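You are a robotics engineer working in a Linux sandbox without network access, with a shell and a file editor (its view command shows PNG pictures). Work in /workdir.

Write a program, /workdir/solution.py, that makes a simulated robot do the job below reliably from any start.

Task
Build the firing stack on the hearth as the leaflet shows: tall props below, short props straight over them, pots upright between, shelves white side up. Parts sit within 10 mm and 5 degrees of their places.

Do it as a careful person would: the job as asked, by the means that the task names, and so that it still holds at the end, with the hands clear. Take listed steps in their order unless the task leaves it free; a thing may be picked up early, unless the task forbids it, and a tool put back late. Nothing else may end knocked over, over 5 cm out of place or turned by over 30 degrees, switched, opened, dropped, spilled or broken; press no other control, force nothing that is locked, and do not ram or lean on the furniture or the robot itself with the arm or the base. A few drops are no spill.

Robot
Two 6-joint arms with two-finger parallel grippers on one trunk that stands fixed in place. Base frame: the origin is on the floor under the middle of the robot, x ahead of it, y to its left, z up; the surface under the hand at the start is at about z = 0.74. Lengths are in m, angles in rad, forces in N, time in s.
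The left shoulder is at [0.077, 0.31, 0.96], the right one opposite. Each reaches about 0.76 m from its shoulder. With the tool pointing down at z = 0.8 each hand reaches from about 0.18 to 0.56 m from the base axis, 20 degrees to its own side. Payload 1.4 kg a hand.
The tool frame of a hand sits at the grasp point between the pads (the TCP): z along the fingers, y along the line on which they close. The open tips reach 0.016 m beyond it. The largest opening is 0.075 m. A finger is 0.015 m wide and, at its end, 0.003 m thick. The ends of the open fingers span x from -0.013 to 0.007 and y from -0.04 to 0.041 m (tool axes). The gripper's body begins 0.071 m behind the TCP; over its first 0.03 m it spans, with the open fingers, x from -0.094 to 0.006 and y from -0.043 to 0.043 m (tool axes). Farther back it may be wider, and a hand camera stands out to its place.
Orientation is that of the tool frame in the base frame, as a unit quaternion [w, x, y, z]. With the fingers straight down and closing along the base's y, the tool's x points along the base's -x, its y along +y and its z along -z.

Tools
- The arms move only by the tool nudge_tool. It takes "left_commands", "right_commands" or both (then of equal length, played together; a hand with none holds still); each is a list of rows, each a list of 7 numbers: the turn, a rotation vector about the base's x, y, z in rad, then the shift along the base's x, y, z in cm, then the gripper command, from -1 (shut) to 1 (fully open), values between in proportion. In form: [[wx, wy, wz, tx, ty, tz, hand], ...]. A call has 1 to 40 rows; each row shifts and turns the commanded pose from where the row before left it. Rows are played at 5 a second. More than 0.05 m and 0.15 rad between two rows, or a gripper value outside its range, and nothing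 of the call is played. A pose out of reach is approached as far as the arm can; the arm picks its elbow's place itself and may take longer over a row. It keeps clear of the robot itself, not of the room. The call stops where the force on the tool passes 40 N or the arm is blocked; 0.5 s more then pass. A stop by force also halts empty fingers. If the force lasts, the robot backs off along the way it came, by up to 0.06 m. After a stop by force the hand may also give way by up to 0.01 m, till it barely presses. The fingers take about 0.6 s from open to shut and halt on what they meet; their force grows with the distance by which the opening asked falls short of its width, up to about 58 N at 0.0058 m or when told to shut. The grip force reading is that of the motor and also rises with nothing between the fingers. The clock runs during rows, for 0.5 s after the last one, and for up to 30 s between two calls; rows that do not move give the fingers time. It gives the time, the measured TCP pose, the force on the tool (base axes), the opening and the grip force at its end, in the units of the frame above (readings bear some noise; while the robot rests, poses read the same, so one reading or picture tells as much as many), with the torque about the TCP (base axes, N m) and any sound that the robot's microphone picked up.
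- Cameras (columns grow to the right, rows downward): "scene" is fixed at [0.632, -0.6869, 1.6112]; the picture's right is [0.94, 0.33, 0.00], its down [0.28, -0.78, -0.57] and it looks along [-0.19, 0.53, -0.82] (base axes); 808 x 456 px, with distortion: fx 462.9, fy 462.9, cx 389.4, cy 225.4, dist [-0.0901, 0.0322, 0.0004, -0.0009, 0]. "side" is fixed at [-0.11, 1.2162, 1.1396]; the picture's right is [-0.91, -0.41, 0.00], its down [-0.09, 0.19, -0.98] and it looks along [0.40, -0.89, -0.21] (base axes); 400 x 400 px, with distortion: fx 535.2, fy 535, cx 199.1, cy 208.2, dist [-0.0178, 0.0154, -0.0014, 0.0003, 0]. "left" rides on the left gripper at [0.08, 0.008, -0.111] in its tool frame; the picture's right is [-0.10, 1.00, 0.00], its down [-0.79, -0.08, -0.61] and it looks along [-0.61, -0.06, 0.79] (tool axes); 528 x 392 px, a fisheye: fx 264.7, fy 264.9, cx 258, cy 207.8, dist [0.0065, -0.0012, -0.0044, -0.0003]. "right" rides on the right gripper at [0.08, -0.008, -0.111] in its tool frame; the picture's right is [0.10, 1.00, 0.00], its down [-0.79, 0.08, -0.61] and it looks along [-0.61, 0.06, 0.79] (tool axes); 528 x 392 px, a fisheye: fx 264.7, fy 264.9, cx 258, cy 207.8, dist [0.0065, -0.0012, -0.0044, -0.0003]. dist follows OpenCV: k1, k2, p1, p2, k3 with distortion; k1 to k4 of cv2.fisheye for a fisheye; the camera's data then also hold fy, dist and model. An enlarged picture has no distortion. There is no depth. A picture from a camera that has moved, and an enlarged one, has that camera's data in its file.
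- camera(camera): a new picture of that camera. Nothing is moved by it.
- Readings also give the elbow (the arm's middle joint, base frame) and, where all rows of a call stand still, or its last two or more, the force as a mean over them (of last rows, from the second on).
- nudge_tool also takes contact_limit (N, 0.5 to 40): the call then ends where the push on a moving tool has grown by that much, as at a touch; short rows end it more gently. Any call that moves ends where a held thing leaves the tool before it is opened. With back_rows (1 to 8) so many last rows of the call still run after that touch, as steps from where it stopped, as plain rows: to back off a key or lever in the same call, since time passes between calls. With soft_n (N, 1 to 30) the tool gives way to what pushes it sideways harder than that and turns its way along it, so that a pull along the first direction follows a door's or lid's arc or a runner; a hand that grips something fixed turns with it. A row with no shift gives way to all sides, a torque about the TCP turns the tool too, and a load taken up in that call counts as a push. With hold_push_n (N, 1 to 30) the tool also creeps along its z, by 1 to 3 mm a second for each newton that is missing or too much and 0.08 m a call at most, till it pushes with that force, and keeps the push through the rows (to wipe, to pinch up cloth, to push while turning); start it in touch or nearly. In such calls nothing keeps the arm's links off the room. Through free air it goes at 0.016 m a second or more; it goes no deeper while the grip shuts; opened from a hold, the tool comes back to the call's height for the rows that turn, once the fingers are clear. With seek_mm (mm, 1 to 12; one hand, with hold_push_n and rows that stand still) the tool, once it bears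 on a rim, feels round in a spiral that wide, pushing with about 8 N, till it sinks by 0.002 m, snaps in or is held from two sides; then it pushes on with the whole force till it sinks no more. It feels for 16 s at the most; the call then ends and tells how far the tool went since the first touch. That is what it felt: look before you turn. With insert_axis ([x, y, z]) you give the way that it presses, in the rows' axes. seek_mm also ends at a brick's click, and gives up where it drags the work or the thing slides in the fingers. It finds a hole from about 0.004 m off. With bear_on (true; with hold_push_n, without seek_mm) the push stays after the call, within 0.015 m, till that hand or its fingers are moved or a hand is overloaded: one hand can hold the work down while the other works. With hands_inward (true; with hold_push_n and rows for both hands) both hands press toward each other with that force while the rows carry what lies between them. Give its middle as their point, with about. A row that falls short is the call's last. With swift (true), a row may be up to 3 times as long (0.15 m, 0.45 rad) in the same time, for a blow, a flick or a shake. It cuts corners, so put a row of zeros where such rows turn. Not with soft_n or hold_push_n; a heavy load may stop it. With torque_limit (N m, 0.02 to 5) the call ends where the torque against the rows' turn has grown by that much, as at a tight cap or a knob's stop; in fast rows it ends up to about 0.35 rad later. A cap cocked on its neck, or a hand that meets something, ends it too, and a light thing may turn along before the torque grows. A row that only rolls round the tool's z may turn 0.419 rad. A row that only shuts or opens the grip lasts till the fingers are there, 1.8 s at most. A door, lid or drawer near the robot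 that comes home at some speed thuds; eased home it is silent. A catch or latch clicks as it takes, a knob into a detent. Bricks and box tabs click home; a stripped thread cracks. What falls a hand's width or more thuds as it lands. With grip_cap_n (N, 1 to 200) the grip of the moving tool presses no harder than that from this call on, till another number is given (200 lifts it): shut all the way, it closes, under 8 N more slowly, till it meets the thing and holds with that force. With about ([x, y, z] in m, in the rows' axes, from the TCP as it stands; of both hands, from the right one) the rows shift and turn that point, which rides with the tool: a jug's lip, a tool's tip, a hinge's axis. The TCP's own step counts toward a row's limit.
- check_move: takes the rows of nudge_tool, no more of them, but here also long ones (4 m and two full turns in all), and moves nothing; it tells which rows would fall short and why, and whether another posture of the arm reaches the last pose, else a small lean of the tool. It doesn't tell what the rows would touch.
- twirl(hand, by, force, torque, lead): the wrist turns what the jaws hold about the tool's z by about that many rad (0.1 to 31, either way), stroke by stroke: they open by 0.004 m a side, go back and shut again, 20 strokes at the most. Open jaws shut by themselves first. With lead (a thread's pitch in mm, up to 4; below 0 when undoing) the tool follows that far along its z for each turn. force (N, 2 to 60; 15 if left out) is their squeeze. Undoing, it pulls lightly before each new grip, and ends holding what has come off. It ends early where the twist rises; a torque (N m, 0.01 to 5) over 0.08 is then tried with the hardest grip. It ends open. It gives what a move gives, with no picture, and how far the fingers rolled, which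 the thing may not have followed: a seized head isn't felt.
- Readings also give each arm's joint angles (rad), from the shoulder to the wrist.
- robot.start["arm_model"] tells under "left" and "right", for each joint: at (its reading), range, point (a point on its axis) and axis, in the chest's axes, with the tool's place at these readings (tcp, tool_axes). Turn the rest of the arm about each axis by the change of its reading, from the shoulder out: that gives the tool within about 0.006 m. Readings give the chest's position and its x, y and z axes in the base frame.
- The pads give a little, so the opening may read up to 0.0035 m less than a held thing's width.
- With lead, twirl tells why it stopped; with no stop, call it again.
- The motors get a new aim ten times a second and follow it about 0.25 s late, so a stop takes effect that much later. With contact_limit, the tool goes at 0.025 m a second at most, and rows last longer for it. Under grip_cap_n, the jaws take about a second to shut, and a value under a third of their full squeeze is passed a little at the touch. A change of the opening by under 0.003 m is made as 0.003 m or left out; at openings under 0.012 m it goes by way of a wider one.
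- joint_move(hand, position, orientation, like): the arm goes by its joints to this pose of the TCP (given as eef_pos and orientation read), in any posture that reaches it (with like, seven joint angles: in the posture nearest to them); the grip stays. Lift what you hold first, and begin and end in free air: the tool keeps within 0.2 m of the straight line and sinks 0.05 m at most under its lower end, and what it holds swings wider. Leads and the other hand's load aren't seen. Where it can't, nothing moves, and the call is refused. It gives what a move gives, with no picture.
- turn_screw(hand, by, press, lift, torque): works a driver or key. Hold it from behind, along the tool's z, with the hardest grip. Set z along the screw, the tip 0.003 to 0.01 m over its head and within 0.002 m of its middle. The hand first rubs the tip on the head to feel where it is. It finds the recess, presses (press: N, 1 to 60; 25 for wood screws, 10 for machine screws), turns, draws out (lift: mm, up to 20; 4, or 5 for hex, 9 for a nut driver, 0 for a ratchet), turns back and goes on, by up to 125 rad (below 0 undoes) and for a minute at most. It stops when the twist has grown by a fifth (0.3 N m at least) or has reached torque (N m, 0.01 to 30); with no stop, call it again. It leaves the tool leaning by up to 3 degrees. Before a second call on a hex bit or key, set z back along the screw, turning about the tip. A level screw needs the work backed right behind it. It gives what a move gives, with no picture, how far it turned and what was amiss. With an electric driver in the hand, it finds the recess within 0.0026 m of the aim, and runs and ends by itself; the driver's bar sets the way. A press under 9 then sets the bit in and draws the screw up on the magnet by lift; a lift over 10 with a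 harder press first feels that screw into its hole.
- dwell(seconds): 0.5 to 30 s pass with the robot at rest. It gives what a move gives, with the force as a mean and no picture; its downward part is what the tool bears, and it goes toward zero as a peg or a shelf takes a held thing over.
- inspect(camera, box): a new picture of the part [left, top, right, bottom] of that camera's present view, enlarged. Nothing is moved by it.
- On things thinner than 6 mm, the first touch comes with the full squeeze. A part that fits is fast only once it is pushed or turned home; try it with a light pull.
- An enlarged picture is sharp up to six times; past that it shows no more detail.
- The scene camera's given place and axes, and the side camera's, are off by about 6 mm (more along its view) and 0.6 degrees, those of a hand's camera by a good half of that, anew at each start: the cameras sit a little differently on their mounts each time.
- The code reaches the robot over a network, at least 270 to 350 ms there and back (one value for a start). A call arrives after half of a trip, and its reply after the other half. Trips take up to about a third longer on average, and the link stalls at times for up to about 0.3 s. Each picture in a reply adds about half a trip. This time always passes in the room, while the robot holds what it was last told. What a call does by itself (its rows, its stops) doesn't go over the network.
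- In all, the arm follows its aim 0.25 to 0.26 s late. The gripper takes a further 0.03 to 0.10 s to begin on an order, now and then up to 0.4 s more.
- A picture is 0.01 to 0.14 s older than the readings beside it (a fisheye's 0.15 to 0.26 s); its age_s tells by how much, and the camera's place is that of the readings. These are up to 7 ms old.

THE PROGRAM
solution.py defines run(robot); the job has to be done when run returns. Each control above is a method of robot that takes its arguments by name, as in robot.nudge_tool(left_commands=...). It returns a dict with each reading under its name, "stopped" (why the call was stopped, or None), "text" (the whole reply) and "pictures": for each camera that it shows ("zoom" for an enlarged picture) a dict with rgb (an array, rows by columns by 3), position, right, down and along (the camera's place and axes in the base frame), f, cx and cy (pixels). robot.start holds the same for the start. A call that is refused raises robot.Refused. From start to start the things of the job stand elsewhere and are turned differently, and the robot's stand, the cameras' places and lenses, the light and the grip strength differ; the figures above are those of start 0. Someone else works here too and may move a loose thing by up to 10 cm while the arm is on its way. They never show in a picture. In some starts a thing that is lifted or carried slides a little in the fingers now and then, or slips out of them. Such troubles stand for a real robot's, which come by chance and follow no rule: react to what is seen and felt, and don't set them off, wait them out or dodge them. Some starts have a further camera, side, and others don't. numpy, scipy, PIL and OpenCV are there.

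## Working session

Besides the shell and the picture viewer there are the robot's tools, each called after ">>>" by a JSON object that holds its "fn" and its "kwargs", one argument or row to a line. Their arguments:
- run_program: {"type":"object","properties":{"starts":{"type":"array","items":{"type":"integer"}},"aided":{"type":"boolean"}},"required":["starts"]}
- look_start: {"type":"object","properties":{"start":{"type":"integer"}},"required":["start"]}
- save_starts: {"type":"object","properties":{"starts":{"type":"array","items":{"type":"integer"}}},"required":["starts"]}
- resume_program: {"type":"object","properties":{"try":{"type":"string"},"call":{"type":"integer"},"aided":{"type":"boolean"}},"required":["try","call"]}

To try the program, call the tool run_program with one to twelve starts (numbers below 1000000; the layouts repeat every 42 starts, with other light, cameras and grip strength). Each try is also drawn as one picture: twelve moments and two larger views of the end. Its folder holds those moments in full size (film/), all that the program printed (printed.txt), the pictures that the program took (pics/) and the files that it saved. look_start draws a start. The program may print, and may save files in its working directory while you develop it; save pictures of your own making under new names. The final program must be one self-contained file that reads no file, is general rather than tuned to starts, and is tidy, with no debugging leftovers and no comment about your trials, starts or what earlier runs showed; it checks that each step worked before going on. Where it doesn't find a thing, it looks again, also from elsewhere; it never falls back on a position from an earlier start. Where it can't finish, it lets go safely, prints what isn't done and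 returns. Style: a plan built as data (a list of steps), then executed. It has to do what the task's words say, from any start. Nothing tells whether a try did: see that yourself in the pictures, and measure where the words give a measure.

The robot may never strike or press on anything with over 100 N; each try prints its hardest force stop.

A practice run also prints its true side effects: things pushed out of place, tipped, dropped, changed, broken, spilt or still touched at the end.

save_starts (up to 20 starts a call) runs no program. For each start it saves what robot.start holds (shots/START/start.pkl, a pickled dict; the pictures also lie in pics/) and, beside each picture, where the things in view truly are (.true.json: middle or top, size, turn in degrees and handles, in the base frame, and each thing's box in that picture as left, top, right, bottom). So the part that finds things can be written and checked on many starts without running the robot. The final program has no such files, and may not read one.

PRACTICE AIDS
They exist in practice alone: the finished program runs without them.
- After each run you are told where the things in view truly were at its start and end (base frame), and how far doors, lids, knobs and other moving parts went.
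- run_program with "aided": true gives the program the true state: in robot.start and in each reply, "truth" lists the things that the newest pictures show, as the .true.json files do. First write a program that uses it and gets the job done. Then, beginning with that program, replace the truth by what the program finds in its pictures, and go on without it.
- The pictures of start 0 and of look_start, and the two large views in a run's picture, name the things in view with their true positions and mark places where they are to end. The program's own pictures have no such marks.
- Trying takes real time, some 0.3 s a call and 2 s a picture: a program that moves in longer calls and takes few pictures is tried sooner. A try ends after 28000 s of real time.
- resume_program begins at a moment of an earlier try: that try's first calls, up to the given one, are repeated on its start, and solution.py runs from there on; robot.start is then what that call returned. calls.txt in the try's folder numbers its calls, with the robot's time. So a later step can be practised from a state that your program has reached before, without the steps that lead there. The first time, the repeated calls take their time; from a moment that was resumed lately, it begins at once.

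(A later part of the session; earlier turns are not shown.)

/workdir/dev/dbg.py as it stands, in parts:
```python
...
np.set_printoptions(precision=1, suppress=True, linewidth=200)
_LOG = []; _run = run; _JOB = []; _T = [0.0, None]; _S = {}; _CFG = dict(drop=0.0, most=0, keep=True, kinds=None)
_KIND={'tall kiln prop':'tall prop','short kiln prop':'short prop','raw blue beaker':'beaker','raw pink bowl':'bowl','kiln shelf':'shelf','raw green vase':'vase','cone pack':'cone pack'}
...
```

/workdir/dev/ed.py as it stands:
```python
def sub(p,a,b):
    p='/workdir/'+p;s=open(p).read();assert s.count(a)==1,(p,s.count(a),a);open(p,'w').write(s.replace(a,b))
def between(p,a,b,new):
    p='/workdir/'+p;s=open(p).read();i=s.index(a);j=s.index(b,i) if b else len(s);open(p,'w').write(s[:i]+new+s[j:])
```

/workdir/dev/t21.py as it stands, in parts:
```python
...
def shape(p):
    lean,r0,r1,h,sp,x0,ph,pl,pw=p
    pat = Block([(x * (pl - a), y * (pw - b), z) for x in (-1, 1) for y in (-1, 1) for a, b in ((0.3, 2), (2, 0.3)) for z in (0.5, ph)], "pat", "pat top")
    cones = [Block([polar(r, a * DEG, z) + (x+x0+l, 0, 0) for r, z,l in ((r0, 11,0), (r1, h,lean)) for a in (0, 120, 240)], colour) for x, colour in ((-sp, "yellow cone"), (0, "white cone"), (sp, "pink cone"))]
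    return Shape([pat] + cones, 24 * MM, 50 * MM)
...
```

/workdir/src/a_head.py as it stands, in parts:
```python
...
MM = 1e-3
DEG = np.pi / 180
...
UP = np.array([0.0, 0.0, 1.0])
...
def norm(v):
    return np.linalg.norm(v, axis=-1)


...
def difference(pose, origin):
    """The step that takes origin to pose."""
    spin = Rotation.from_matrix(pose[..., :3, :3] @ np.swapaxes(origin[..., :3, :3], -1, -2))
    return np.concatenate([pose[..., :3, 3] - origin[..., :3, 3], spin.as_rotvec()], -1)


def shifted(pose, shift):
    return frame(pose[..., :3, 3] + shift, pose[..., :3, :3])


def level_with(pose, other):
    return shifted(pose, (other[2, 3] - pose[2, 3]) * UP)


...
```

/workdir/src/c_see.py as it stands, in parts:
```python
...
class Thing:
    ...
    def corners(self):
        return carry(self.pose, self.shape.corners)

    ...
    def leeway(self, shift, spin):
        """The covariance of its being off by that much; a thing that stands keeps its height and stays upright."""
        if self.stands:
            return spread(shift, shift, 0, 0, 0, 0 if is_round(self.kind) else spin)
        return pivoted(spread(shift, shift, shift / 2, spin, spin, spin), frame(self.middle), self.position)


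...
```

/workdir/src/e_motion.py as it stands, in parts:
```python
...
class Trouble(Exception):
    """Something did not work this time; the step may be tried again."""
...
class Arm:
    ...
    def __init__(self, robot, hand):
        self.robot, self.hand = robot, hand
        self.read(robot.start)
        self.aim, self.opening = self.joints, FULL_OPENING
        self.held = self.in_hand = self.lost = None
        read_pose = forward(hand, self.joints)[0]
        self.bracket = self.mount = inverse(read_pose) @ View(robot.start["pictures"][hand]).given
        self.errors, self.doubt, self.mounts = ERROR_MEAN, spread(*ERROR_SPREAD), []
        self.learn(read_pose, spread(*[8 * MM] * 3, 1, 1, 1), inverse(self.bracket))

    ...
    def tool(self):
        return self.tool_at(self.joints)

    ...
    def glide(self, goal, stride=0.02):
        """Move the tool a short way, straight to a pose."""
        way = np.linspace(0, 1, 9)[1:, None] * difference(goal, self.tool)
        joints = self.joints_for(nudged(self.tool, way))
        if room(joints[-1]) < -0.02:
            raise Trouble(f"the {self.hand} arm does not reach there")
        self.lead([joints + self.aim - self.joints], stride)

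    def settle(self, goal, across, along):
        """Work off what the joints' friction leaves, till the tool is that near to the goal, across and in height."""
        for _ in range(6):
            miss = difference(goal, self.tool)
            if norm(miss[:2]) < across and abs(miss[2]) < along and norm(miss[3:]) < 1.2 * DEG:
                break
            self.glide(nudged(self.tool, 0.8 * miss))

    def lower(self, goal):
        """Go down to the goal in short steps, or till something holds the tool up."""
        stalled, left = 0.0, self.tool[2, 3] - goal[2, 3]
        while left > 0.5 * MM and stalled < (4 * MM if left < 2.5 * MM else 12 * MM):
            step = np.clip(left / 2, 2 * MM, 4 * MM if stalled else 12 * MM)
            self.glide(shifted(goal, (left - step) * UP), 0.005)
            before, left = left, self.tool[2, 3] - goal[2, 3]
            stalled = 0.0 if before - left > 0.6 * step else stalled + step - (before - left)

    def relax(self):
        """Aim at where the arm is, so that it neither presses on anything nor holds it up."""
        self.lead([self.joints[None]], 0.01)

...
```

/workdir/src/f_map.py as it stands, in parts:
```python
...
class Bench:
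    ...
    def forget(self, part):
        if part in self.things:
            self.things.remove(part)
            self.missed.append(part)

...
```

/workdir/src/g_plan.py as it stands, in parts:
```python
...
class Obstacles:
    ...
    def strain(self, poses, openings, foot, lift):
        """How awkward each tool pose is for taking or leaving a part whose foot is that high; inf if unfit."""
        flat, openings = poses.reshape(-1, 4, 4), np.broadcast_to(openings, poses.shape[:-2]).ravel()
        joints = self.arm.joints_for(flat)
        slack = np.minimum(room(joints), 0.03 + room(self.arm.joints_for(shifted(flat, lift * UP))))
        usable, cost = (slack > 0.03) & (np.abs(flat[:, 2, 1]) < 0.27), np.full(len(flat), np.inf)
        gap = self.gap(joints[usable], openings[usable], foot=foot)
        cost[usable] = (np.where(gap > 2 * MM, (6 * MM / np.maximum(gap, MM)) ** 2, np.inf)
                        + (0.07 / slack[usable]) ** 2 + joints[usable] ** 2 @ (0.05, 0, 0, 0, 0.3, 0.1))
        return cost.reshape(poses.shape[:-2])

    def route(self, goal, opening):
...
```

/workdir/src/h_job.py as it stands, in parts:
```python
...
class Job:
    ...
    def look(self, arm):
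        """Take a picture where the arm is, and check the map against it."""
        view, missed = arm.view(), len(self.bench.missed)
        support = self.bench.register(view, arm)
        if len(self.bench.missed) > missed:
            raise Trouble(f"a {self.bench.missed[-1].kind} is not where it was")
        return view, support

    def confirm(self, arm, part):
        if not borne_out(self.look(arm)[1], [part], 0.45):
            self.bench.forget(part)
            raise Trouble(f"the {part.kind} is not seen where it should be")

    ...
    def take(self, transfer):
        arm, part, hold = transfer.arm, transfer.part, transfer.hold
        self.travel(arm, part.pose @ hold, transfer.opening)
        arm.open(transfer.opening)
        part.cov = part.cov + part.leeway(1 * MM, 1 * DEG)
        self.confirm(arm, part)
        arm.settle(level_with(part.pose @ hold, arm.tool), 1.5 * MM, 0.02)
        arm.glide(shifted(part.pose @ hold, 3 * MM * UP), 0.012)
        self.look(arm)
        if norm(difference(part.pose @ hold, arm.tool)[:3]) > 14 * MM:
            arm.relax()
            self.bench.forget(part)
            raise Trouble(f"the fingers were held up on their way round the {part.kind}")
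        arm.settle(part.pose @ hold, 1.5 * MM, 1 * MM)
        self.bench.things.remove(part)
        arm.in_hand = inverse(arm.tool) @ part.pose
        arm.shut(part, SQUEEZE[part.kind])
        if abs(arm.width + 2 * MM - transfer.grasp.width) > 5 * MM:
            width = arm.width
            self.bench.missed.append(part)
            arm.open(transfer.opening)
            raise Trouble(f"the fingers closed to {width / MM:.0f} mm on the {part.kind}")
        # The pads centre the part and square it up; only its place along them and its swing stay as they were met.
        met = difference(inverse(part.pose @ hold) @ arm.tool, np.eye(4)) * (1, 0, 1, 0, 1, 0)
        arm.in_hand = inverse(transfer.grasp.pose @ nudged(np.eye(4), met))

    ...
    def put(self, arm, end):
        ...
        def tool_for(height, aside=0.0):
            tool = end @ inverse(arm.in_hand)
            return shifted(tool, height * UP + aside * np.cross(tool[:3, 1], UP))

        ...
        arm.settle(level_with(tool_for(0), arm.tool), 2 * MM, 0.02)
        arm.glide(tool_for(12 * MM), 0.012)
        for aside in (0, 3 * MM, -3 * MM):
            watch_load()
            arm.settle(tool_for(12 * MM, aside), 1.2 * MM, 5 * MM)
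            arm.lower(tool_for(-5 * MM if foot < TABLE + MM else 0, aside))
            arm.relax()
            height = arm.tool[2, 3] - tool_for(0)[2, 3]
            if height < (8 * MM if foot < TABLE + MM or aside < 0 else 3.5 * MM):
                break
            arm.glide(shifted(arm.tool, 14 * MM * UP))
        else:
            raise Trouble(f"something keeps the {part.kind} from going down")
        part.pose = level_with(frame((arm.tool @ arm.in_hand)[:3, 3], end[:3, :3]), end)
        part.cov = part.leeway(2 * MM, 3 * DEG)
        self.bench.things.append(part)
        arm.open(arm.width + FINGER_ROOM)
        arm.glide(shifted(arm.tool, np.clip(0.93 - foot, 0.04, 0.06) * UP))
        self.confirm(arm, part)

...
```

View /workdir/pics/ov.png

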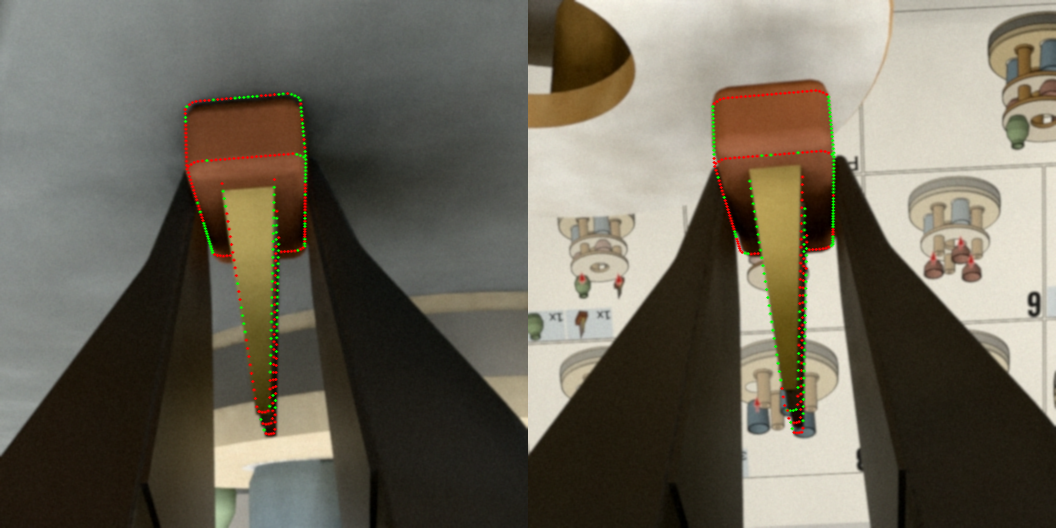

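```bash
cd /workdir; python3 - <<'E'
import sys; sys.path.insert(0,'dev')
from ed import *
sub('src/e_motion.py','''        while left > 0.5 * MM and stalled < (4 * MM if left < 2.5 * MM else 12 * MM):
            step = np.clip(left / 2, 2 * MM, 4 * MM if stalled else 12 * MM)
''','''        while left > 1.7 * MM and stalled < (4 * MM if left < 3 * MM else 12 * MM):
            step = np.clip(left / 2, 2 * MM, 4 * MM if stalled else 12 * MM)
''')
sub('src/e_motion.py','''        self.held = self.in_hand = self.lost = None
''','''        self.held = self.in_hand = self.lost = None
        self.bumps = []                 # tool poses that something has kept this arm from reaching
''')
sub('src/g_plan.py','''        return cost.reshape(poses.shape[:-2])
''','''        for bump in self.arm.bumps:
            step = difference(flat, bump)
            cost += 5 * ((norm(step[:, :3]) < 0.02) & (norm(step[:, 3:]) < 0.25))
        return cost.reshape(poses.shape[:-2])
''')
between('src/h_job.py','''        part.cov = part.cov + part.leeway(1 * MM, 1 * DEG)
        self.confirm(arm, part)
        arm.settle(level_with''','''        arm.settle(part.pose @ hold, 1.5 * MM, 1 * MM)''','''        part.cov = part.cov + part.leeway(1 * MM, 1 * DEG)
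        self.confirm(arm, part)
        arm.settle(level_with(part.pose @ hold, arm.tool), 2.5 * MM, 0.02)
        clear = part.corners[:, 2].max() + 25 * MM
        if arm.tool[2, 3] > clear + 15 * MM:
            arm.glide(shifted(part.pose @ hold, (clear - (part.pose @ hold)[2, 3]) * UP), 0.012)
            self.confirm(arm, part)
        arm.settle(level_with(part.pose @ hold, arm.tool), 1.5 * MM, 0.02)
        arm.lower(part.pose @ hold)
        self.look(arm)
        if norm(difference(part.pose @ hold, arm.tool)[:3]) > 7 * MM:
            arm.relax()
            arm.bumps.append(part.pose @ hold)
            self.bench.forget(part)
            raise Trouble(f"the fingers were held up on their way round the {part.kind}")
''')
sub('src/h_job.py','''        else:
            raise Trouble(f"something keeps''','''        else:
            arm.bumps.append(tool_for(0))
            raise Trouble(f"something keeps''')
sub('src/h_job.py','else 3.5 * MM):','else 3.6 * MM):')
sub('dev/dbg.py',"_CFG = dict(drop=0.0, most=0,","_CFG = dict(drop=0.25, most=3,")
E
sed -n '/    def take/,/    def check_load/p' src/h_job.py; dev/build.sh dev/dbg.py
```

```text
    def take(self, transfer):
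        arm, part, hold = transfer.arm, transfer.part, transfer.hold
        self.travel(arm, part.pose @ hold, transfer.opening)
        arm.open(transfer.opening)
        part.cov = part.cov + part.leeway(1 * MM, 1 * DEG)
        self.confirm(arm, part)
        arm.settle(level_with(part.pose @ hold, arm.tool), 2.5 * MM, 0.02)
        clear = part.corners[:, 2].max() + 25 * MM
        if arm.tool[2, 3] > clear + 15 * MM:
            arm.glide(shifted(part.pose @ hold, (clear - (part.pose @ hold)[2, 3]) * UP), 0.012)
            self.confirm(arm, part)
        arm.settle(level_with(part.pose @ hold, arm.tool), 1.5 * MM, 0.02)
        arm.lower(part.pose @ hold)
        self.look(arm)
        if norm(difference(part.pose @ hold, arm.tool)[:3]) > 7 * MM:
            arm.relax()
            arm.bumps.append(part.pose @ hold)
            self.bench.forget(part)
            raise Trouble(f"the fingers were held up on their way round the {part.kind}")
        arm.settle(part.pose @ hold, 1.5 * MM, 1 * MM)
        self.bench.things.remove(part)
        arm.in_hand = inverse(arm.tool) @ part.pose
        arm.shut(part, SQUEEZE[part.kind])
        if abs(arm.width + 2 * MM - transfer.grasp.width) > 5 * MM:
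            width = arm.width
            self.bench.missed.append(part)
            arm.open(transfer.opening)
            raise Trouble(f"the fingers closed to {width / MM:.0f} mm on the {part.kind}")
        # The pads centre the part and square it up; only its place along them and its swing stay as they were met.
        met = difference(inverse(part.pose @ hold) @ arm.tool, np.eye(4)) * (1, 0, 1, 0, 1, 0)
        arm.in_hand = inverse(transfer.grasp.pose @ nudged(np.eye(4), met))

    def check_load(self, arm):
1893 solution.py
```

>>> {"fn": "run_program", "kwargs": {
  "starts": [15,16,17,18],
  "aided": true
}}

```text
start 15: the program ran to its end; ended at 1297 s after 658 calls; force stops 0; side effects: none; picture: runs/017_start15/film.png
truly, at the start (base frame, m): tall kiln prop middle [0.295, 0.158, 0.777], turned -126.0 degrees; raw blue beaker middle [0.258, -0.207, 0.77], turned -94.0 degrees; tall kiln prop middle [0.294, 0.268, 0.777], turned -82.0 degrees; raw blue beaker middle [0.585, -0.244, 0.77], turned -99.0 degrees; tall kiln prop middle [0.234, 0.284, 0.777], turned -118.0 degrees; raw blue beaker middle [0.345, -0.323, 0.77], turned -52.0 degrees; kiln shelf middle [0.423, 0.311, 0.759], turned -81.0 degrees; short kiln prop middle [0.242, 0.09, 0.762], turned -57.0 degrees; raw pink bowl middle [0.349, 0.564, 0.756], turned 45.0 degrees; short kiln prop middle [0.235, 0.032, 0.762], turned 143.0 degrees; raw pink bowl middle [0.529, 0.459, 0.756], turned 10.0 degrees; short kiln prop middle [0.258, -0.082, 0.762], turned -83.0 degrees; raw pink bowl middle [0.532, -0.318, 0.756], turned -142.0 degrees; kiln shelf middle [0.39, -0.162, 0.759], turned -97.0 degrees; raw green vase middle [0.393, -0.467, 0.771], turned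 -175.0 degrees; cone pack middle [0.38, 0.474, 0.765], turned -23.0 degrees
truly, at the end (base frame, m): tall kiln prop middle [0.443, 0.05, 0.817], turned -96.0 degrees; raw blue beaker middle [0.336, 0.051, 0.81], turned -16.0 degrees; tall kiln prop middle [0.362, 0.096, 0.817], turned -63.0 degrees; raw blue beaker middle [0.415, 0.096, 0.81], turned -129.0 degrees; tall kiln prop middle [0.363, 0.004, 0.817], turned -118.0 degrees; raw blue beaker middle [0.416, 0.005, 0.81], turned -1.0 degrees; kiln shelf middle [0.389, 0.049, 0.86], turned -121.0 degrees; short kiln prop middle [0.364, 0.097, 0.887], turned -7.0 degrees; raw pink bowl middle [0.335, 0.048, 0.881], turned -75.0 degrees; short kiln prop middle [0.363, 0.002, 0.887], turned 103.0 degrees; raw pink bowl middle [0.418, 0.095, 0.881], turned -39.0 degrees; short kiln prop middle [0.446, 0.052, 0.887], turned -32.0 degrees; raw pink bowl middle [0.416, 0.002, 0.881], turned -112.0 degrees; kiln shelf middle [0.387, 0.049, 0.915], turned -77.0 degrees; raw green vase middle [0.39, -0.004, 0.951], turned -105.0 degrees; cone pack middle [0.391, 0.104, 0.945], turned 0.0 degrees
END calls 658 pics 179 filled 16 cpu 171

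start 16: the program ran to its end; ended at 1432 s after 726 calls; force stops 0; side effects: none; picture: runs/017_start16/film.png
truly, at the start (base frame, m): tall kiln prop middle [0.376, -0.014, 0.777], turned 165.0 degrees; raw blue beaker middle [0.605, -0.51, 0.77], turned 99.0 degrees; tall kiln prop middle [0.476, 0.192, 0.777], turned -113.0 degrees; raw blue beaker middle [0.513, -0.485, 0.77], turned 157.0 degrees; tall kiln prop middle [0.423, 0.211, 0.777], turned -108.0 degrees; raw blue beaker middle [0.383, -0.302, 0.77], turned -178.0 degrees; kiln shelf middle [0.604, 0.195, 0.759], turned -84.0 degrees; short kiln prop middle [0.403, 0.101, 0.762], turned -124.0 degrees; raw pink bowl middle [0.443, 0.281, 0.756], turned -96.0 degrees; short kiln prop middle [0.38, -0.069, 0.762], turned -99.0 degrees; raw pink bowl middle [0.574, 0.367, 0.756], turned -98.0 degrees; short kiln prop middle [0.402, -0.137, 0.762], turned 28.0 degrees; raw pink bowl middle [0.675, -0.362, 0.756], turned -170.0 degrees; kiln shelf middle [0.547, -0.285, 0.759], turned -87.0 degrees; raw green vase middle [0.49, -0.576, 0.771], turned 141.0 degrees; cone pack middle [0.441, 0.036, 0.765], turned -43.0 degrees
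truly, at the end (base frame, m): tall kiln prop middle [0.513, -0.097, 0.817], turned 115.0 degrees; raw blue beaker middle [0.566, -0.002, 0.81], turned -48.0 degrees; tall kiln prop middle [0.593, -0.051, 0.817], turned -133.0 degrees; raw blue beaker middle [0.569, -0.095, 0.81], turned -162.0 degrees; tall kiln prop middle [0.512, -0.003, 0.817], turned 42.0 degrees; raw blue beaker middle [0.485, -0.051, 0.81], turned -88.0 degrees; kiln shelf middle [0.539, -0.052, 0.915], turned -104.0 degrees; raw pink bowl middle [0.566, -0.006, 0.881], turned -115.0 degrees; short kiln prop middle [0.512, -0.002, 0.887], turned -79.0 degrees; raw pink bowl middle [0.484, -0.053, 0.881], turned 161.0 degrees; short kiln prop middle [0.593, -0.052, 0.887], turned 28.0 degrees; raw pink bowl middle [0.57, -0.094, 0.881], turned -139.0 degrees; kiln shelf middle [0.538, -0.049, 0.86], turned -67.0 degrees; raw green vase middle [0.541, -0.104, 0.951], turned -168.0 degrees; cone pack middle [0.54, 0.003, 0.945], turned 0.0 degrees
END calls 726 pics 195 filled 16 cpu 165

start 17: the program ran to its end; ended at 1550 s after 651 calls; force stops 0; side effects: setting short0 on the floor; picture: runs/017_start17/film.png
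truly, at the start (base frame, m): tall kiln prop middle [0.355, 0.03, 0.777], turned -26.0 degrees; raw blue beaker middle [0.57, -0.539, 0.77], turned 171.0 degrees; tall kiln prop middle [0.334, 0.159, 0.777], turned -116.0 degrees; raw blue beaker middle [0.372, -0.359, 0.77], turned 46.0 degrees; tall kiln prop middle [0.392, 0.197, 0.777], turned -64.0 degrees; raw blue beaker middle [0.562, -0.409, 0.77], turned -174.0 degrees; kiln shelf middle [0.535, 0.146, 0.759], turned -107.0 degrees; short kiln prop middle [0.342, -0.018, 0.762], turned -82.0 degrees; raw pink bowl middle [0.363, 0.364, 0.756], turned 40.0 degrees; short kiln prop middle [0.35, -0.09, 0.762], turned 53.0 degrees; raw pink bowl middle [0.496, 0.405, 0.756], turned -20.0 degrees; short kiln prop middle [0.371, -0.189, 0.762], turned -79.0 degrees; raw pink bowl middle [0.47, -0.579, 0.756], turned 31.0 degrees; kiln shelf middle [0.527, -0.24, 0.759], turned -83.0 degrees; raw green vase middle [0.406, -0.455, 0.771], turned -163.0 degrees; cone pack middle [0.661, 0.346, 0.765], turned -142.0 degrees
truly, at the end (base frame, m): tall kiln prop middle [0.463, -0.098, 0.817], turned -56.0 degrees; raw blue beaker middle [0.518, -0.002, 0.81], turned -149.0 degrees; tall kiln prop middle [0.544, -0.051, 0.817], turned -146.0 degrees; raw blue beaker middle [0.516, -0.097, 0.81], turned 87.0 degrees; tall kiln prop middle [0.462, -0.004, 0.817], turned -84.0 degrees; raw blue beaker middle [0.434, -0.049, 0.81], turned -74.0 degrees; kiln shelf middle [0.339, 0.129, 0.745], turned -117.0 degrees; short kiln prop middle [0.983, 0.534, 0.012], turned -167.0 degrees; raw pink bowl middle [0.363, 0.364, 0.756], turned 40.0 degrees; short kiln prop middle [0.339, -0.171, 0.762], turned -9.0 degrees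; raw pink bowl middle [0.496, 0.405, 0.756], turned -20.0 degrees; short kiln prop middle [0.34, -0.322, 0.762], turned -7.0 degrees; raw pink bowl middle [0.47, -0.579, 0.756], turned 31.0 degrees; kiln shelf middle [0.58, -0.442, 0.745], turned -122.0 degrees; raw green vase middle [0.406, -0.455, 0.771], turned -163.0 degrees; cone pack middle [0.661, 0.346, 0.765], turned -142.0 degrees
END calls 651 pics 196 filled 5 cpu 600

start 18: the program ran to its end; ended at 1225 s after 665 calls; force stops 0; side effects: none; picture: runs/017_start18/film.png
truly, at the start (base frame, m): tall kiln prop middle [0.333, 0.105, 0.777], turned -1.0 degrees; raw blue beaker middle [0.271, 0.078, 0.77], turned -159.0 degrees; tall kiln prop middle [0.325, 0.253, 0.777], turned 10.0 degrees; raw blue beaker middle [0.4, -0.342, 0.77], turned 141.0 degrees; tall kiln prop middle [0.314, 0.334, 0.777], turned 26.0 degrees; raw blue beaker middle [0.342, -0.211, 0.77], turned -95.0 degrees; kiln shelf middle [0.492, 0.243, 0.759], turned -107.0 degrees; short kiln prop middle [0.316, 0.179, 0.762], turned 125.0 degrees; raw pink bowl middle [0.618, 0.458, 0.756], turned 141.0 degrees; short kiln prop middle [0.306, -0.013, 0.762], turned -119.0 degrees; raw pink bowl middle [0.643, 0.347, 0.756], turned 148.0 degrees; short kiln prop middle [0.4, -0.184, 0.762], turned -75.0 degrees; raw pink bowl middle [0.377, -0.12, 0.756], turned -136.0 degrees; kiln shelf middle [0.532, -0.148, 0.759], turned -82.0 degrees; raw green vase middle [0.511, -0.398, 0.771], turned 104.0 degrees; cone pack middle [0.448, 0.528, 0.765], turned 6.0 degrees
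truly, at the end (base frame, m): tall kiln prop middle [0.412, 0.097, 0.817], turned -1.0 degrees; raw blue beaker middle [0.468, 0.097, 0.81], turned -109.0 degrees; tall kiln prop middle [0.413, 0.003, 0.817], turned -1.0 degrees; raw blue beaker middle [0.468, 0.005, 0.81], turned 172.0 degrees; tall kiln prop middle [0.494, 0.05, 0.817], turned 133.0 degrees; raw blue beaker middle [0.387, 0.051, 0.81], turned -35.0 degrees; kiln shelf middle [0.439, 0.049, 0.86], turned -125.0 degrees; short kiln prop middle [0.413, 0.097, 0.887], turned -175.0 degrees; raw pink bowl middle [0.468, 0.002, 0.881], turned 140.0 degrees; short kiln prop middle [0.494, 0.051, 0.887], turned -88.0 degrees; raw pink bowl middle [0.468, 0.096, 0.881], turned 127.0 degrees; short kiln prop middle [0.413, 0.003, 0.887], turned -55.0 degrees; raw pink bowl middle [0.386, 0.049, 0.881], turned -175.0 degrees; kiln shelf middle [0.439, 0.051, 0.915], turned -62.0 degrees; raw green vase middle [0.441, -0.003, 0.951], turned 154.0 degrees; cone pack middle [0.438, 0.103, 0.945], turned 0.0 degrees
END calls 665 pics 184 filled 16 cpu 137
```

```bash
cd /workdir; python3 dev/sum.py 017 | grep -v "FOUND cpu [0-9]*$" | cut -c1-200
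```

```text
== 017_start15
  > FORCED DROP row 16
  > set a beaker at 60 degrees, 0 mm over the hearth: the left hand has lost the beaker
  > SEARCH ['beaker'] cpu 41
  > FOUND cpu 54 ('beaker', [373.0, -82.0, 785.0], 'err[0.  0.9 0.6] tilt 86.7/87', '')
   TAKE beaker right pitch 42/-45 tilt 87/0 cost 0.6 at [374.2 -51.8 782.9] cpu 55
  > FORCED DROP row 17
  > set a beaker at 60 degrees, 0 mm over the hearth: the right hand has lost the beaker
  > SEARCH ['beaker'] cpu 56
  > FOUND cpu 83 ('beaker', [261.0, -146.0, 761.0], 'err[ 1.2 -0.4  1.2] tilt 89.4/87', '')
   TAKE beaker right pitch 45/-45 tilt 89/0 cost 0.7 at [ 269.6 -117.3  760.9] cpu 84
  > FORCED DROP row 11
  > set a beaker at 60 degrees, 0 mm over the hearth: the right hand has lost the beaker
  > SEARCH ['beaker'] cpu 85
  > FOUND cpu 121 ('beaker', [241.0, -151.0, 761.0], 'err[1.2 0.1 1. ] tilt 87.6/87', '')
   TAKE beaker right pitch 20/20 tilt 88/87 cost 4.1 at [ 252.4 -123.7  759.7] cpu 123
     DONE beaker off [ 3.5 -0.3 -0.7 -0.4  0.  -0.1]
   TAKE beaker right pitch -36/52 tilt 87/0 cost 0.4 at [ 240.3 -199.9  758.9] cpu 127
     DONE beaker off [ 3.8  0.6 -0.  -0.  -0.   0. ]
   END calls 658 pics 179 filled 16 cpu 171 worst 3.8
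== 017_start16
  > FORCED DROP row 11
  > set a tall prop at 0 degrees, 0 mm over the hearth: the right hand has lost the tall prop
  > SEARCH ['tall prop'] cpu 30
  > FORGET short prop [397.6  85.2 762.5] err[15.2 27.9  9.5] tilt 0.0/90
  > FOUND cpu 54 ('short prop', [384.0, 57.0, 752.0], 'err[ 1.3  0.1 -1.1] tilt 88.8/90', '')
  > FOUND cpu 79 ('tall prop', [415.0, 227.0, 753.0], 'err[ 2.1 -1.2 -0.3] tilt 88.9/90', '')
   TAKE tall prop left pitch 44/-45 tilt 89/0 cost 1.2 at [451.4 216.6 752. ] cpu 80
   TAKE short prop right pitch 47/-45 tilt 90/0 cost 10.0 at [374.   37.  752.4] cpu 82
  > FORCED DROP row 17
  > set a tall prop at 120 degrees, 0 mm over the hearth: the left hand has lost the tall prop
  > SEARCH ['tall prop'] cpu 86
  > FOUND cpu 100 ('tall prop', [439.0, 142.0, 753.0], 'err[ 0.6 -0.4 -0.1] tilt 89.1/90', '')
   TAKE tall prop left pitch 39/-52 tilt 89/0 cost 0.9 at [432.5 178.9 752.3] cpu 101
     tall prop left load slid [ 0.6 -0.7 -0.8 -0.2 -0.7 -0. ] err[ 1.2 -0.1 -1.8] tilt 0.9/179
     tall prop left load slid [-0.  -0.1 -0.1 -0.   0.  -0. ] err[ 0.8 -0.  -1.2] tilt 0.1/180
     tall prop left load slid [ 0.8 -0.7 -0.8 -0.6  0.2  0. ] err[ 0.4  0.6 -0.4] tilt 1.1/179
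     tall prop left load slid [ 0.   0.  -0.1 -0.  -0.   0. ] err[ 0.  -0.   0.5] tilt 0.1/180
  > FORCED DROP row 9
  > set a beaker at 60 degrees, 0 mm over the hearth: the right hand has lost the beaker
  > SEARCH ['beaker'] cpu 109
  > FOUND cpu 123 ('beaker', [562.0, -544.0, 761.0], 'err[-0.2  3.5  1.4] tilt 88.4/87', '')
   TAKE beaker right pitch 36/-52 tilt 88/0 cost 1.3 at [ 585.7 -525.6  760.6] cpu 123
     DONE bowl off [ 3.6  3.6  0.  -0.   0.   0. ]
     DONE bowl off [-1.3 -4.   0.  -0.   0.   0. ]
   END calls 726 pics 195 filled 16 cpu 165 worst 5.1
== 017_start17
  > FORCED DROP row 13
  > set a short prop at 120 degrees, 85 mm over the hearth: the right hand has lost the short prop
  > SEARCH ['short prop'] cpu 55
  > FOUND cpu 164 ('short prop', [697.0, 12.0, 767.0], 'err[ 157.    51.  -120.5] tilt 32.4/0', '')
  > FORGET short prop [697.   12.2 766.5] err[ 157.    51.  -120.5] tilt 32.4/0
  > set a short prop at 240 degrees, 85 mm over the hearth: no way was found to grasp the short prop
  > SEARCH ['short prop'] cpu 166
  > FOUND cpu 193 ('short prop', [693.0, 47.0, 761.0], 'err[ 152.8   85.7 -126.4] tilt 47.1/0', '')
  > FORGET short prop [692.9  46.9 760.6] err[ 152.8   85.7 -126.4] tilt 47.1/0
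  > set a short prop at 240 degrees, 85 mm over the hearth: no way was found to grasp the short prop
  > SEARCH ['short prop'] cpu 194
  > FOUND cpu 203 ('short prop', [691.0, 46.0, 762.0], 'err[ 150.5   84.5 -125. ] tilt 50.6/0', '')
  > FORGET short prop [690.6  45.8 762. ] err[ 150.5   84.5 -125. ] tilt 50.6/0
  > set a short prop at 240 degrees, 85 mm over the hearth: no way was found to grasp the short prop
  > SEARCH ['short prop'] cpu 203
  > FOUND cpu 214 ('short prop', [692.0, 47.0, 761.0], 'err[ 152.    86.  -125.8] tilt 46.4/0', '')
  > FORGET short prop [692.1  47.2 761.2] err[ 152.    86.  -125.8] tilt 46.4/0
  > set a short prop at 240 degrees, 85 mm over the hearth: no way was found to grasp the short prop
  > SEARCH ['short prop'] cpu 214
  > FOUND cpu 240 ('short prop', [691.0, 46.0, 762.0], 'err[ 151.4   85.2 -125.4] tilt 50.4/0', '')
  > FORGET short prop [691.5  46.4 761.6] err[ 151.4   85.2 -125.4] tilt 50.4/0
  > set a short prop at 240 degrees, 85 mm over the hearth: no way was found to grasp the short prop
  > SEARCH ['short prop'] cpu 240
  > FOUND cpu 249 ('short prop', [522.0, 151.0, 773.0], 'err[  62.   141.2 -113.6] tilt 90.0/0', '')
   TAKE short prop left pitch 52/-38 tilt 90/0 cost 0.6 at [503.8 164.7 773.4] cpu 251
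  > FORGET short prop [522.  151.5 773.4] err[  62.   141.2 -113.6] tilt 90.0/0
  > set a short prop at 240 degrees, 85 mm over the hearth: the short prop is not seen where it should be
  > SEARCH ['short prop'] cpu 251
  > FOUND cpu 266 ('short prop', [690.0, 48.0, 762.0], 'err[ 150.4   86.4 -124.5] tilt 47.3/0', '')
  > FORGET short prop [690.5  47.6 762.5] err[ 150.4   86.4 -124.5] tilt 47.3/0
  > set a short prop at 240 degrees, 85 mm over the hearth: no way was found to grasp the short prop
  > SEARCH ['short prop'] cpu 266
  > FOUND cpu 290 ('short prop', [687.0, 51.0, 773.0], 'err[ 147.1   89.5 -114.1] tilt 33.4/0', '')
   TAKE shelf left pitch 20/20 tilt 0/0 cost 2.8 -> bench [337.1 143.3 740. ]
   TAKE short prop left pitch 55/22 tilt 33/0 cost 0.8 at [698.8  46.6 754.1] cpu 293
  > FORGET short prop [687.2  50.7 772.9] err[ 147.1   89.5 -114.1] tilt 33.4/0
  > set a short prop at 240 degrees, 85 mm over the hearth: the short prop is not seen where it should be
  > SEARCH ['short prop'] cpu 293
  > FOUND cpu 305 ('short prop', [540.0, -36.0, 889.0], 'err[0.1 3.1 1.9] tilt 8.7/0', '')
   TAKE short prop right pitch 45/36 tilt 9/0 cost 2.0 at [540.1 -32.2 866.6] cpu 305
     short prop right load slid [-1.8 -0.7  0.9 -2.5  3.8  0.1] err[-0.3  0.3  0.4] tilt 3.9/4
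  > FORGET short prop [540.6 -38.5 887.5] err[ 80.5 -48.8   0.5] tilt 0.0/0
  > set a short prop at 240 degrees, 85 mm over the hearth: a short prop is not where it was
  > SEARCH ['short prop'] cpu 308
  > FOUND cpu 318 ('short prop', [477.0, -199.0, 758.0], 'err[  17.9 -113.5 -128.7] tilt 55.7/0', '')
   TAKE short prop right pitch -13/45 tilt 56/0 cost 0.4 at [ 474.4 -180.8  745.6] cpu 319
  > FORGET short prop [ 477.  -199.2  758.3] err[  17.9 -113.5 -128.7] tilt 55.7/0
  > set a short prop at 0 degrees, 85 mm over the hearth: a short prop is not where it was
  > SEARCH ['short prop'] cpu 320
  > FOUND cpu 344 ('short prop', [459.0, 8.0, 886.0], 'err[-1.2 -2.4 -1.3] tilt 31.8/0', '')
   TAKE short prop right pitch 21/52 tilt 32/0 cost 1.2 at [452.7  -2.3 866.6] cpu 345
  > FORGET short prop [458.9   7.8 885.7] err[-1.2 -2.4 -1.3] tilt 31.8/0
  > set a short prop at 0 degrees, 85 mm over the hearth: the short prop is not seen where it should be
  > SEARCH ['short prop'] cpu 345
  > FOUND cpu 357 ('short prop', [460.0, 10.0, 887.0], 'err[ 0.2 -0.2  0.5] tilt 0.0/0', '')
  > FORGET short prop [460.2  10.1 887.5] err[ 1.1 95.8  0.5] tilt 0.0/0
  > set a short prop at 0 degrees, 85 mm over the hearth: a short prop is not where it was
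   TAKE short prop right pitch 30/30 tilt 0/0 cost 1.4 -> bench [ 397.1 -276.7  740. ]
  > FORCED DROP row 15
  > set a short prop at 0 degrees, 85 mm over the hearth: the right hand has lost the short prop
  > SEARCH ['short prop'] cpu 358
  > FOUND cpu 371 ('short prop', [379.0, -255.0, 754.0], 'err[ 0.5 -0.   0.8] tilt 90.8/90', '') ('short prop', [519.0, -215.0, 750.0], 'err[140.7  39.9  -2.5] tilt 84.8/90', '')
   TAKE short prop right pitch 46/-45 tilt 91/0 cost 0.8 at [ 398.4 -265.5  754.1] cpu 373
  > FORCED DROP row 10
  > set a short prop at 0 degrees, 85 mm over the hearth: the right hand has lost the short prop
  > SEARCH ['short prop'] cpu 373
  > FOUND cpu 385 ('short prop', [378.0, -256.0, 754.0], 'err[ 0.8 -0.3  1.4] tilt 92.5/90', '')
   TAKE short prop right pitch 50/-38 tilt 92/0 cost 0.7 at [ 358.1 -245.4  755.4] cpu 386
     short prop right load slid [ 0.1  0.1  0.5  6.5 -2.9  0. ] err[-0.   0.3  0.8] tilt 7.9/8
   TAKE short prop right pitch -33/52 tilt 85/0 cost 0.5 at [ 517.8 -192.5  748.4] cpu 389
  > set a short prop at 0 degrees, 85 mm over the hearth: the right hand has lost the short prop
  > SEARCH ['short prop'] cpu 389
  > FORGET shelf [486.1 -36.3 860. ] err[ -6.  -11.5  -0. ] tilt 0.0/0
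  > FORGET short prop [460.  -84.9 887.5] err[ -5.1 -11.2   0.5] tilt 0.0/0
  > FORGET tall prop [540.9 -37.7 817.5] err[-0.2 -0.   0.5] tilt 0.0/0
  > FORGET tall prop [459.    9.7 817.5] err[-0.   0.4  0.5] tilt 0.0/0
  > FORGET beaker [514.5  11.7 810. ] err[-0.6  0.4 -0. ] tilt 0.0/0
  > FOUND cpu 435 ('tall prop', [455.0, -63.0, 802.0], 'err[ -4.7  22.2 -15.4] tilt 73.5/0', '')
  > FOUND cpu 526 ('shelf', [492.0, -26.0, 860.0], 'err[-0.2 -1.1 -0. ] tilt 0.0/0', '')
  > FOUND cpu 560 ('short prop', [466.0, -74.0, 887.0], 'err[0.7 0.1 0.5] tilt 0.0/0', '') ('beaker', [515.0, 12.0, 810.0], 'err[-0.5  0.3 -0. ] tilt 0.0/0', '')
  > FOUND cpu 583 ('tall prop', [541.0, -37.0, 817.0], 'err[-0.2  0.3  0.5] tilt 0.0/0', '')
  > FOUND cpu 594 ('short prop', [609.0, 32.0, 755.0], 'err[ 144.2  105.6 -132.2] tilt 79.8/0', '')
   TAKE short prop right pitch 20/20 tilt 0/0 cost 0.8 -> bench [ 337.1 -156.7  740. ]
   TAKE shelf right pitch 20/20 tilt 0/0 cost 2.9 -> bench [ 577.1 -426.7  740. ]
  > set a tall prop at 120 degrees, 0 mm over the hearth: a stray part could not be taken off the stack
  > set a tall prop at 120 degrees, 0 mm over the hearth: a stray part could not be taken off the stack
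  > set a tall prop at 120 degrees, 0 mm over the hearth: a stray part could not be taken off the stack
  > set a tall prop at 120 degrees, 0 mm over the hearth: a stray part could not be taken off the stack
  > set a tall prop at 120 degrees, 0 mm over the hearth: a stray part could not be taken off the stack
  > set a tall prop at 120 degrees, 0 mm over the hearth: a stray part could not be taken off the stack
  > set a tall prop at 120 degrees, 0 mm over the hearth: a stray part could not be taken off the stack
  > set a tall prop at 120 degrees, 0 mm over the hearth: a stray part could not be taken off the stack
  > set a tall prop at 120 degrees, 0 mm over the hearth: a stray part could not be taken off the stack
  > set a tall prop at 120 degrees, 0 mm over the hearth: a stray part could not be taken off the stack
  > Not done:
   END calls 651 pics 196 filled 5 cpu 600 worst 2.3
== 017_start18
  > FORCED DROP row 16
  > set a tall prop at 0 degrees, 0 mm over the hearth: the left hand has lost the tall prop
  > SEARCH ['tall prop'] cpu 31
  > FOUND cpu 45 ('tall prop', [352.0, 168.0, 754.0], 'err[ 1.  -0.5  1.1] tilt 87.4/90', '')
   TAKE tall prop left pitch -30/58 tilt 87/0 cost 5.4 at [330.5 137.5 752.4] cpu 46
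  > FORGET short prop [306.7 160.9 762.5] err[31.3 55.6  0.5] tilt 0.0/0
  > set a tall prop at 0 degrees, 0 mm over the hearth: a short prop is not where it was
  > SEARCH ['short prop'] cpu 47
  > FOUND cpu 58 ('short prop', [277.0, 106.0, 763.0], 'err[1.2 0.2 0.5] tilt 0.0/0', '')
   TAKE tall prop left pitch -19/-20 tilt 89/90 cost 4.2 at [329.6 137.6 753. ] cpu 59
   TAKE tall prop left pitch -32/58 tilt 90/0 cost 0.2 at [240.5 364.7 752.8] cpu 61
  > FORCED DROP row 7
  > set a tall prop at 0 degrees, 0 mm over the hearth: the left hand has lost the tall prop
  > SEARCH ['tall prop'] cpu 62
  > FOUND cpu 73 ('tall prop', [279.0, 364.0, 752.0], 'err[ 1.4 -0.4 -0.7] tilt 89.9/90', '')
   TAKE tall prop left pitch -32/58 tilt 90/0 cost 0.3 at [316.3 363.5 752.3] cpu 74
     tall prop left load slid [ 1.2  0.9 -0.8  0.3 -0.1  0. ] err[ 2.1 -0.2 -1.1] tilt 0.9/179
     tall prop left load slid [-0.  -0.1  0.  -0.   0.1 -0. ] err[ 0.8 -0.9 -0.3] tilt 0.4/180
     tall prop left load slid [ 1.5 -0.6 -0.4  0.1 -0.   0. ] err[ 0.7 -0.9 -0.5] tilt 0.4/180
     tall prop left load slid [-0.1  0.  -0.1  0.   0.  -0. ] err[-0.   0.2 -0.3] tilt 0.2/180
  > FORCED DROP row 5
  > set a beaker at 60 degrees, 0 mm over the hearth: the left hand has lost the beaker
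  > SEARCH ['beaker'] cpu 84
  > FOUND cpu 94 ('beaker', [263.0, 59.0, 770.0], '', '')
   END calls 665 pics 184 filled 16 cpu 137 worst 2.7
```

```bash
cd /workdir; f=$(find runs/017_start17 -name log.txt); grep -n -A34 "TAKE short prop right pitch -33/52" $f | cut -c1-210; grep -n "confirm short\|LOW.*shelf" $f | tail -12 | cut -c1-200
```

```text
737:TAKE short prop right pitch -33/52 tilt 85/0 cost 0.5 at [ 517.8 -192.5  748.4] cpu 389
738-   #551 t1326 r follow n39 cmd [178.8  70.8  17.9] did [178.1  64.5  26.9] at [ 521.1 -230.9  862.8] lag [-1.6 -1.2 -2.6] F [0.4 0.4 0.8] w36.7 g0.1 
739-   #552 t1327 r open n2 cmd [0. 0. 0.] did [0. 0. 0.] at [ 521.1 -230.9  862.8] lag [0. 0. 0.] F [-0.3  0.5 -0.2] w36.7 g0.0 
740-   look147 r [493 398] corr [-1.9  1.8 -1.9 -0.3  0.2  0.5] 
741-   confirm short prop [47 33] rel [  32.7 -154.5    8.4] err[  57.3 -139.8 -137.4] tilt 87.1/0
742-   #554 t1329 r settle n2 cmd [ 3.7 -1.3  0.4] did [ 3.9 -0.4 -2.7] at [ 523.3 -229.7  858.3] lag [-0.1 -1.   2.7] F [-1.1  0.5  0.2] w36.7 g0.1 
743-   #555 t1332 r glide n11 cmd [  1.1  -1.8 -70.2] did [  1.9  -2.6 -67.8] at [ 525.1 -232.3  790.5] lag [-0.7  0.2  0.4] F [-0.1 -0.3  0.3] w36.7 g0.1 
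744-   look148 r [355 294] corr [-1.   0.8  0.1  0.   0.1  0.1] 
745-   confirm short prop [62 40] rel [  32.8 -154.6    7.8] err[  57.5 -139.9 -138.2] tilt 87.3/0
746-   #557 t1334 r lower n5 cmd [  0.1   0.3 -11.9] did [ -1.3   1.1 -13.8] at [ 523.2 -230.5  776.6] lag [ 0.7 -0.5  2.3] F [-1.5  0.6  1. ] w36.7 g0.1 
747-   #558 t1336 r lower n5 cmd [ 1.3 -0.8 -9.5] did [ 2.4 -0.8 -8.2] at [ 525.6 -231.3  768.4] lag [-0.3 -0.4  1. ] F [-1.   0.   0.4] w36.7 g0.1 
748-   #559 t1338 r lower n3 cmd [-1.1  0.1 -5.4] did [ 0.3  0.1 -4.9] at [ 525.9 -231.2  763.5] lag [-1.6 -0.4  0.6] F [0.4 0.2 0.4] w36.7 g0.1 
749-   #560 t1339 r lower n3 cmd [-1.3 -0.  -2.9] did [ 0.  -0.2  0. ] at [ 525.9 -231.4  763.5] lag [-2.9 -0.2 -2.3] F [ 2.8 -1.   2.4] w36.7 g0.0 
750-   #561 t1340 r lower n3 cmd [-1.4  0.2 -2.9] did [-0.2  0.1  0.3] at [ 525.7 -231.3  763.8] lag [-4.  -0.1 -5.4] F [ 2.1 -0.2  2.9] w36.7 g0.0 
751-   #562 t1342 r lower n3 cmd [-1.2  0.1 -3. ] did [-0.1  0.  -0.4] at [ 525.5 -231.2  763.3] lag [-5.  -0.1 -8. ] F [-0.9  0.1  2.8] w36.7 g0.1 
752-   #563 t1343 r lower n2 cmd [-1.   0.  -2.8] did [-0.1  1.4 -0.6] at [ 525.4 -229.8  762.8] lag [ -5.9  -1.5 -10.3] F [-4.3  0.4  4.3] w36.7 g0.0 
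753-   #564 t1344 r lower n2 cmd [-1.  -1.4 -2.5] did [ 0.3 -1.4 -0. ] at [ 525.8 -231.2  762.7] lag [ -7.2  -1.5 -12.7] F [0.1 0.7 3.9] w36.7 g0.1 
754-   look149 r [296 220] corr [ 0.7 -0.6  0.6 -0.1 -0.  -0.2] 
755-   #566 t1346 r settle n2 cmd [-1.6  0.5 -4.3] did [-0.1  0.5  0.1] at [ 526.2 -231.3  763.3] lag [ -8.5  -1.5 -17.2] F [-1.3 -0.1  4.8] w36.7 g0.0 
756-   #567 t1348 r settle n2 cmd [-1.5  0.1 -4.4] did [ 0.1  0.2 -0.1] at [ 526.3 -231.2  763.2] lag [-10.1  -1.5 -21.5] F [ 0.6 -1.4  6.3] w36.7 g0.1 
757-   #568 t1349 r settle n2 cmd [-1.6 -0.1 -4.3] did [ 0.1  0.3 -0.1] at [ 526.3 -230.9  763.1] lag [-11.6  -1.8 -25.6] F [-0.1 -1.   6.9] w36.7 g0.1 
758-   #569 t1350 r settle n2 cmd [-1.7 -0.3 -4.2] did [-0.3  0.3 -0.6] at [ 526.  -230.6  762.5] lag [-12.9  -2.4 -29.2] F [ 1.3 -1.1  8.5] w36.4 g0.0 
759-   #570 t1351 r settle n2 cmd [-1.4 -0.6 -3.7] did [-0.2 -0.2 -0.5] at [ 525.8 -230.8  762. ] lag [-14.   -2.8 -32.4] F [-0.3  0.   9.1] w36.7 g0.0 
760-   #571 t1352 r settle n2 cmd [-1.2 -0.4 -3.3] did [ 0.3 -0.  -0.1] at [ 526.  -230.8  761.9] lag [-15.4  -3.2 -35.6] F [ 1.4 -0.3 10.2] w36.7 g0.1 
761-   #572 t1356 r shut n4 cmd [0. 0. 0.] did [-4.5  0.4 -0.8] at [ 521.6 -230.4  761. ] lag [-11.6  -4.3 -36.8] F [ 0.4 -1.1 10.5] w0.0 g41.9 
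762-set a short prop at 0 degrees, 85 mm over the hearth: the right hand has lost the short prop
763-SEARCH ['short prop'] cpu 389
764-   #573 t1361 r follow n22 cmd [  2.3  31.8 183. ] did [ -7.7  28.1 143.3] at [ 513.8 -202.3  904.3] lag [-0.2  1.9  7.4] F [ 1.1  0.  -0.7] w38.1 g0.1 
765-FORGET shelf [486.1 -36.3 860. ] err[ -6.  -11.5  -0. ] tilt 0.0/0
766-FORGET short prop [460.  -84.9 887.5] err[ -5.1 -11.2   0.5] tilt 0.0/0
767-   look150 r [585 321] corr [-0.5 -2.1 -0.4  0.   0.2 -0.2] LOW ('shelf', (146, 13)) ('short prop', (77, 12))
768-   #575 t1365 r follow n13 cmd [-7.8 -3.8  7.6] did [-8.  -3.4  8.5] at [ 505.4 -207.4  912.4] lag [ 0.3  0.2 -0.7] F [2.3 0.5 1. ] w38.1 g0.0 
769-FORGET tall prop [540.9 -37.7 817.5] err[-0.2 -0.   0.5] tilt 0.0/0
770-FORGET tall prop [459.    9.7 817.5] err[-0.   0.4  0.5] tilt 0.0/0
771-FORGET beaker [514.5  11.7 810. ] err[-0.6  0.4 -0. ] tilt 0.0/0
640:   confirm short prop [75 58] rel [-26.9  47.  125. ] err[ 0.1 -0.   0.5] tilt 0.0/0
672:   confirm short prop [91 79] rel [ -89.4 -228.6   13.4] err[-0.2  0.1  0.4] tilt 90.2/90
675:   confirm short prop [106  89] rel [ -89.  -229.    12.6] err[ 0.2 -0.3 -0.4] tilt 90.0/90
701:   confirm short prop [81 60] rel [-129.2 -209.1   17.9] err[ 0.5 -0.6  2.1] tilt 97.3/90
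706:   confirm short prop [90 61] rel [-129.1 -209.4   17.9] err[ 0.6 -0.8  1.9] tilt 97.5/90
735:   confirm short prop [64 51] rel [-147.9 -271.     0. ] err[2.1 1.  0.5] tilt 0.0/0
741:   confirm short prop [47 33] rel [  32.7 -154.5    8.4] err[  57.3 -139.8 -137.4] tilt 87.1/0
745:   confirm short prop [62 40] rel [  32.8 -154.6    7.8] err[  57.5 -139.9 -138.2] tilt 87.3/0
767:   look150 r [585 321] corr [-0.5 -2.1 -0.4  0.   0.2 -0.2] LOW ('shelf', (146, 13)) ('short prop', (77, 12))
791:   confirm short prop [92 68] rel [-21.5 -37.1 125. ] err[ 0.5 -0.1  0.5] tilt 0.0/0
795:   confirm short prop [99 73] rel [-21.6 -37.1 125. ] err[ 0.4 -0.1  0.5] tilt 0.0/0
826:   confirm short prop [95 83] rel [-150.1 -121.3    0. ] err[ 0.9 -0.3  0.5] tilt 0.0/0
```

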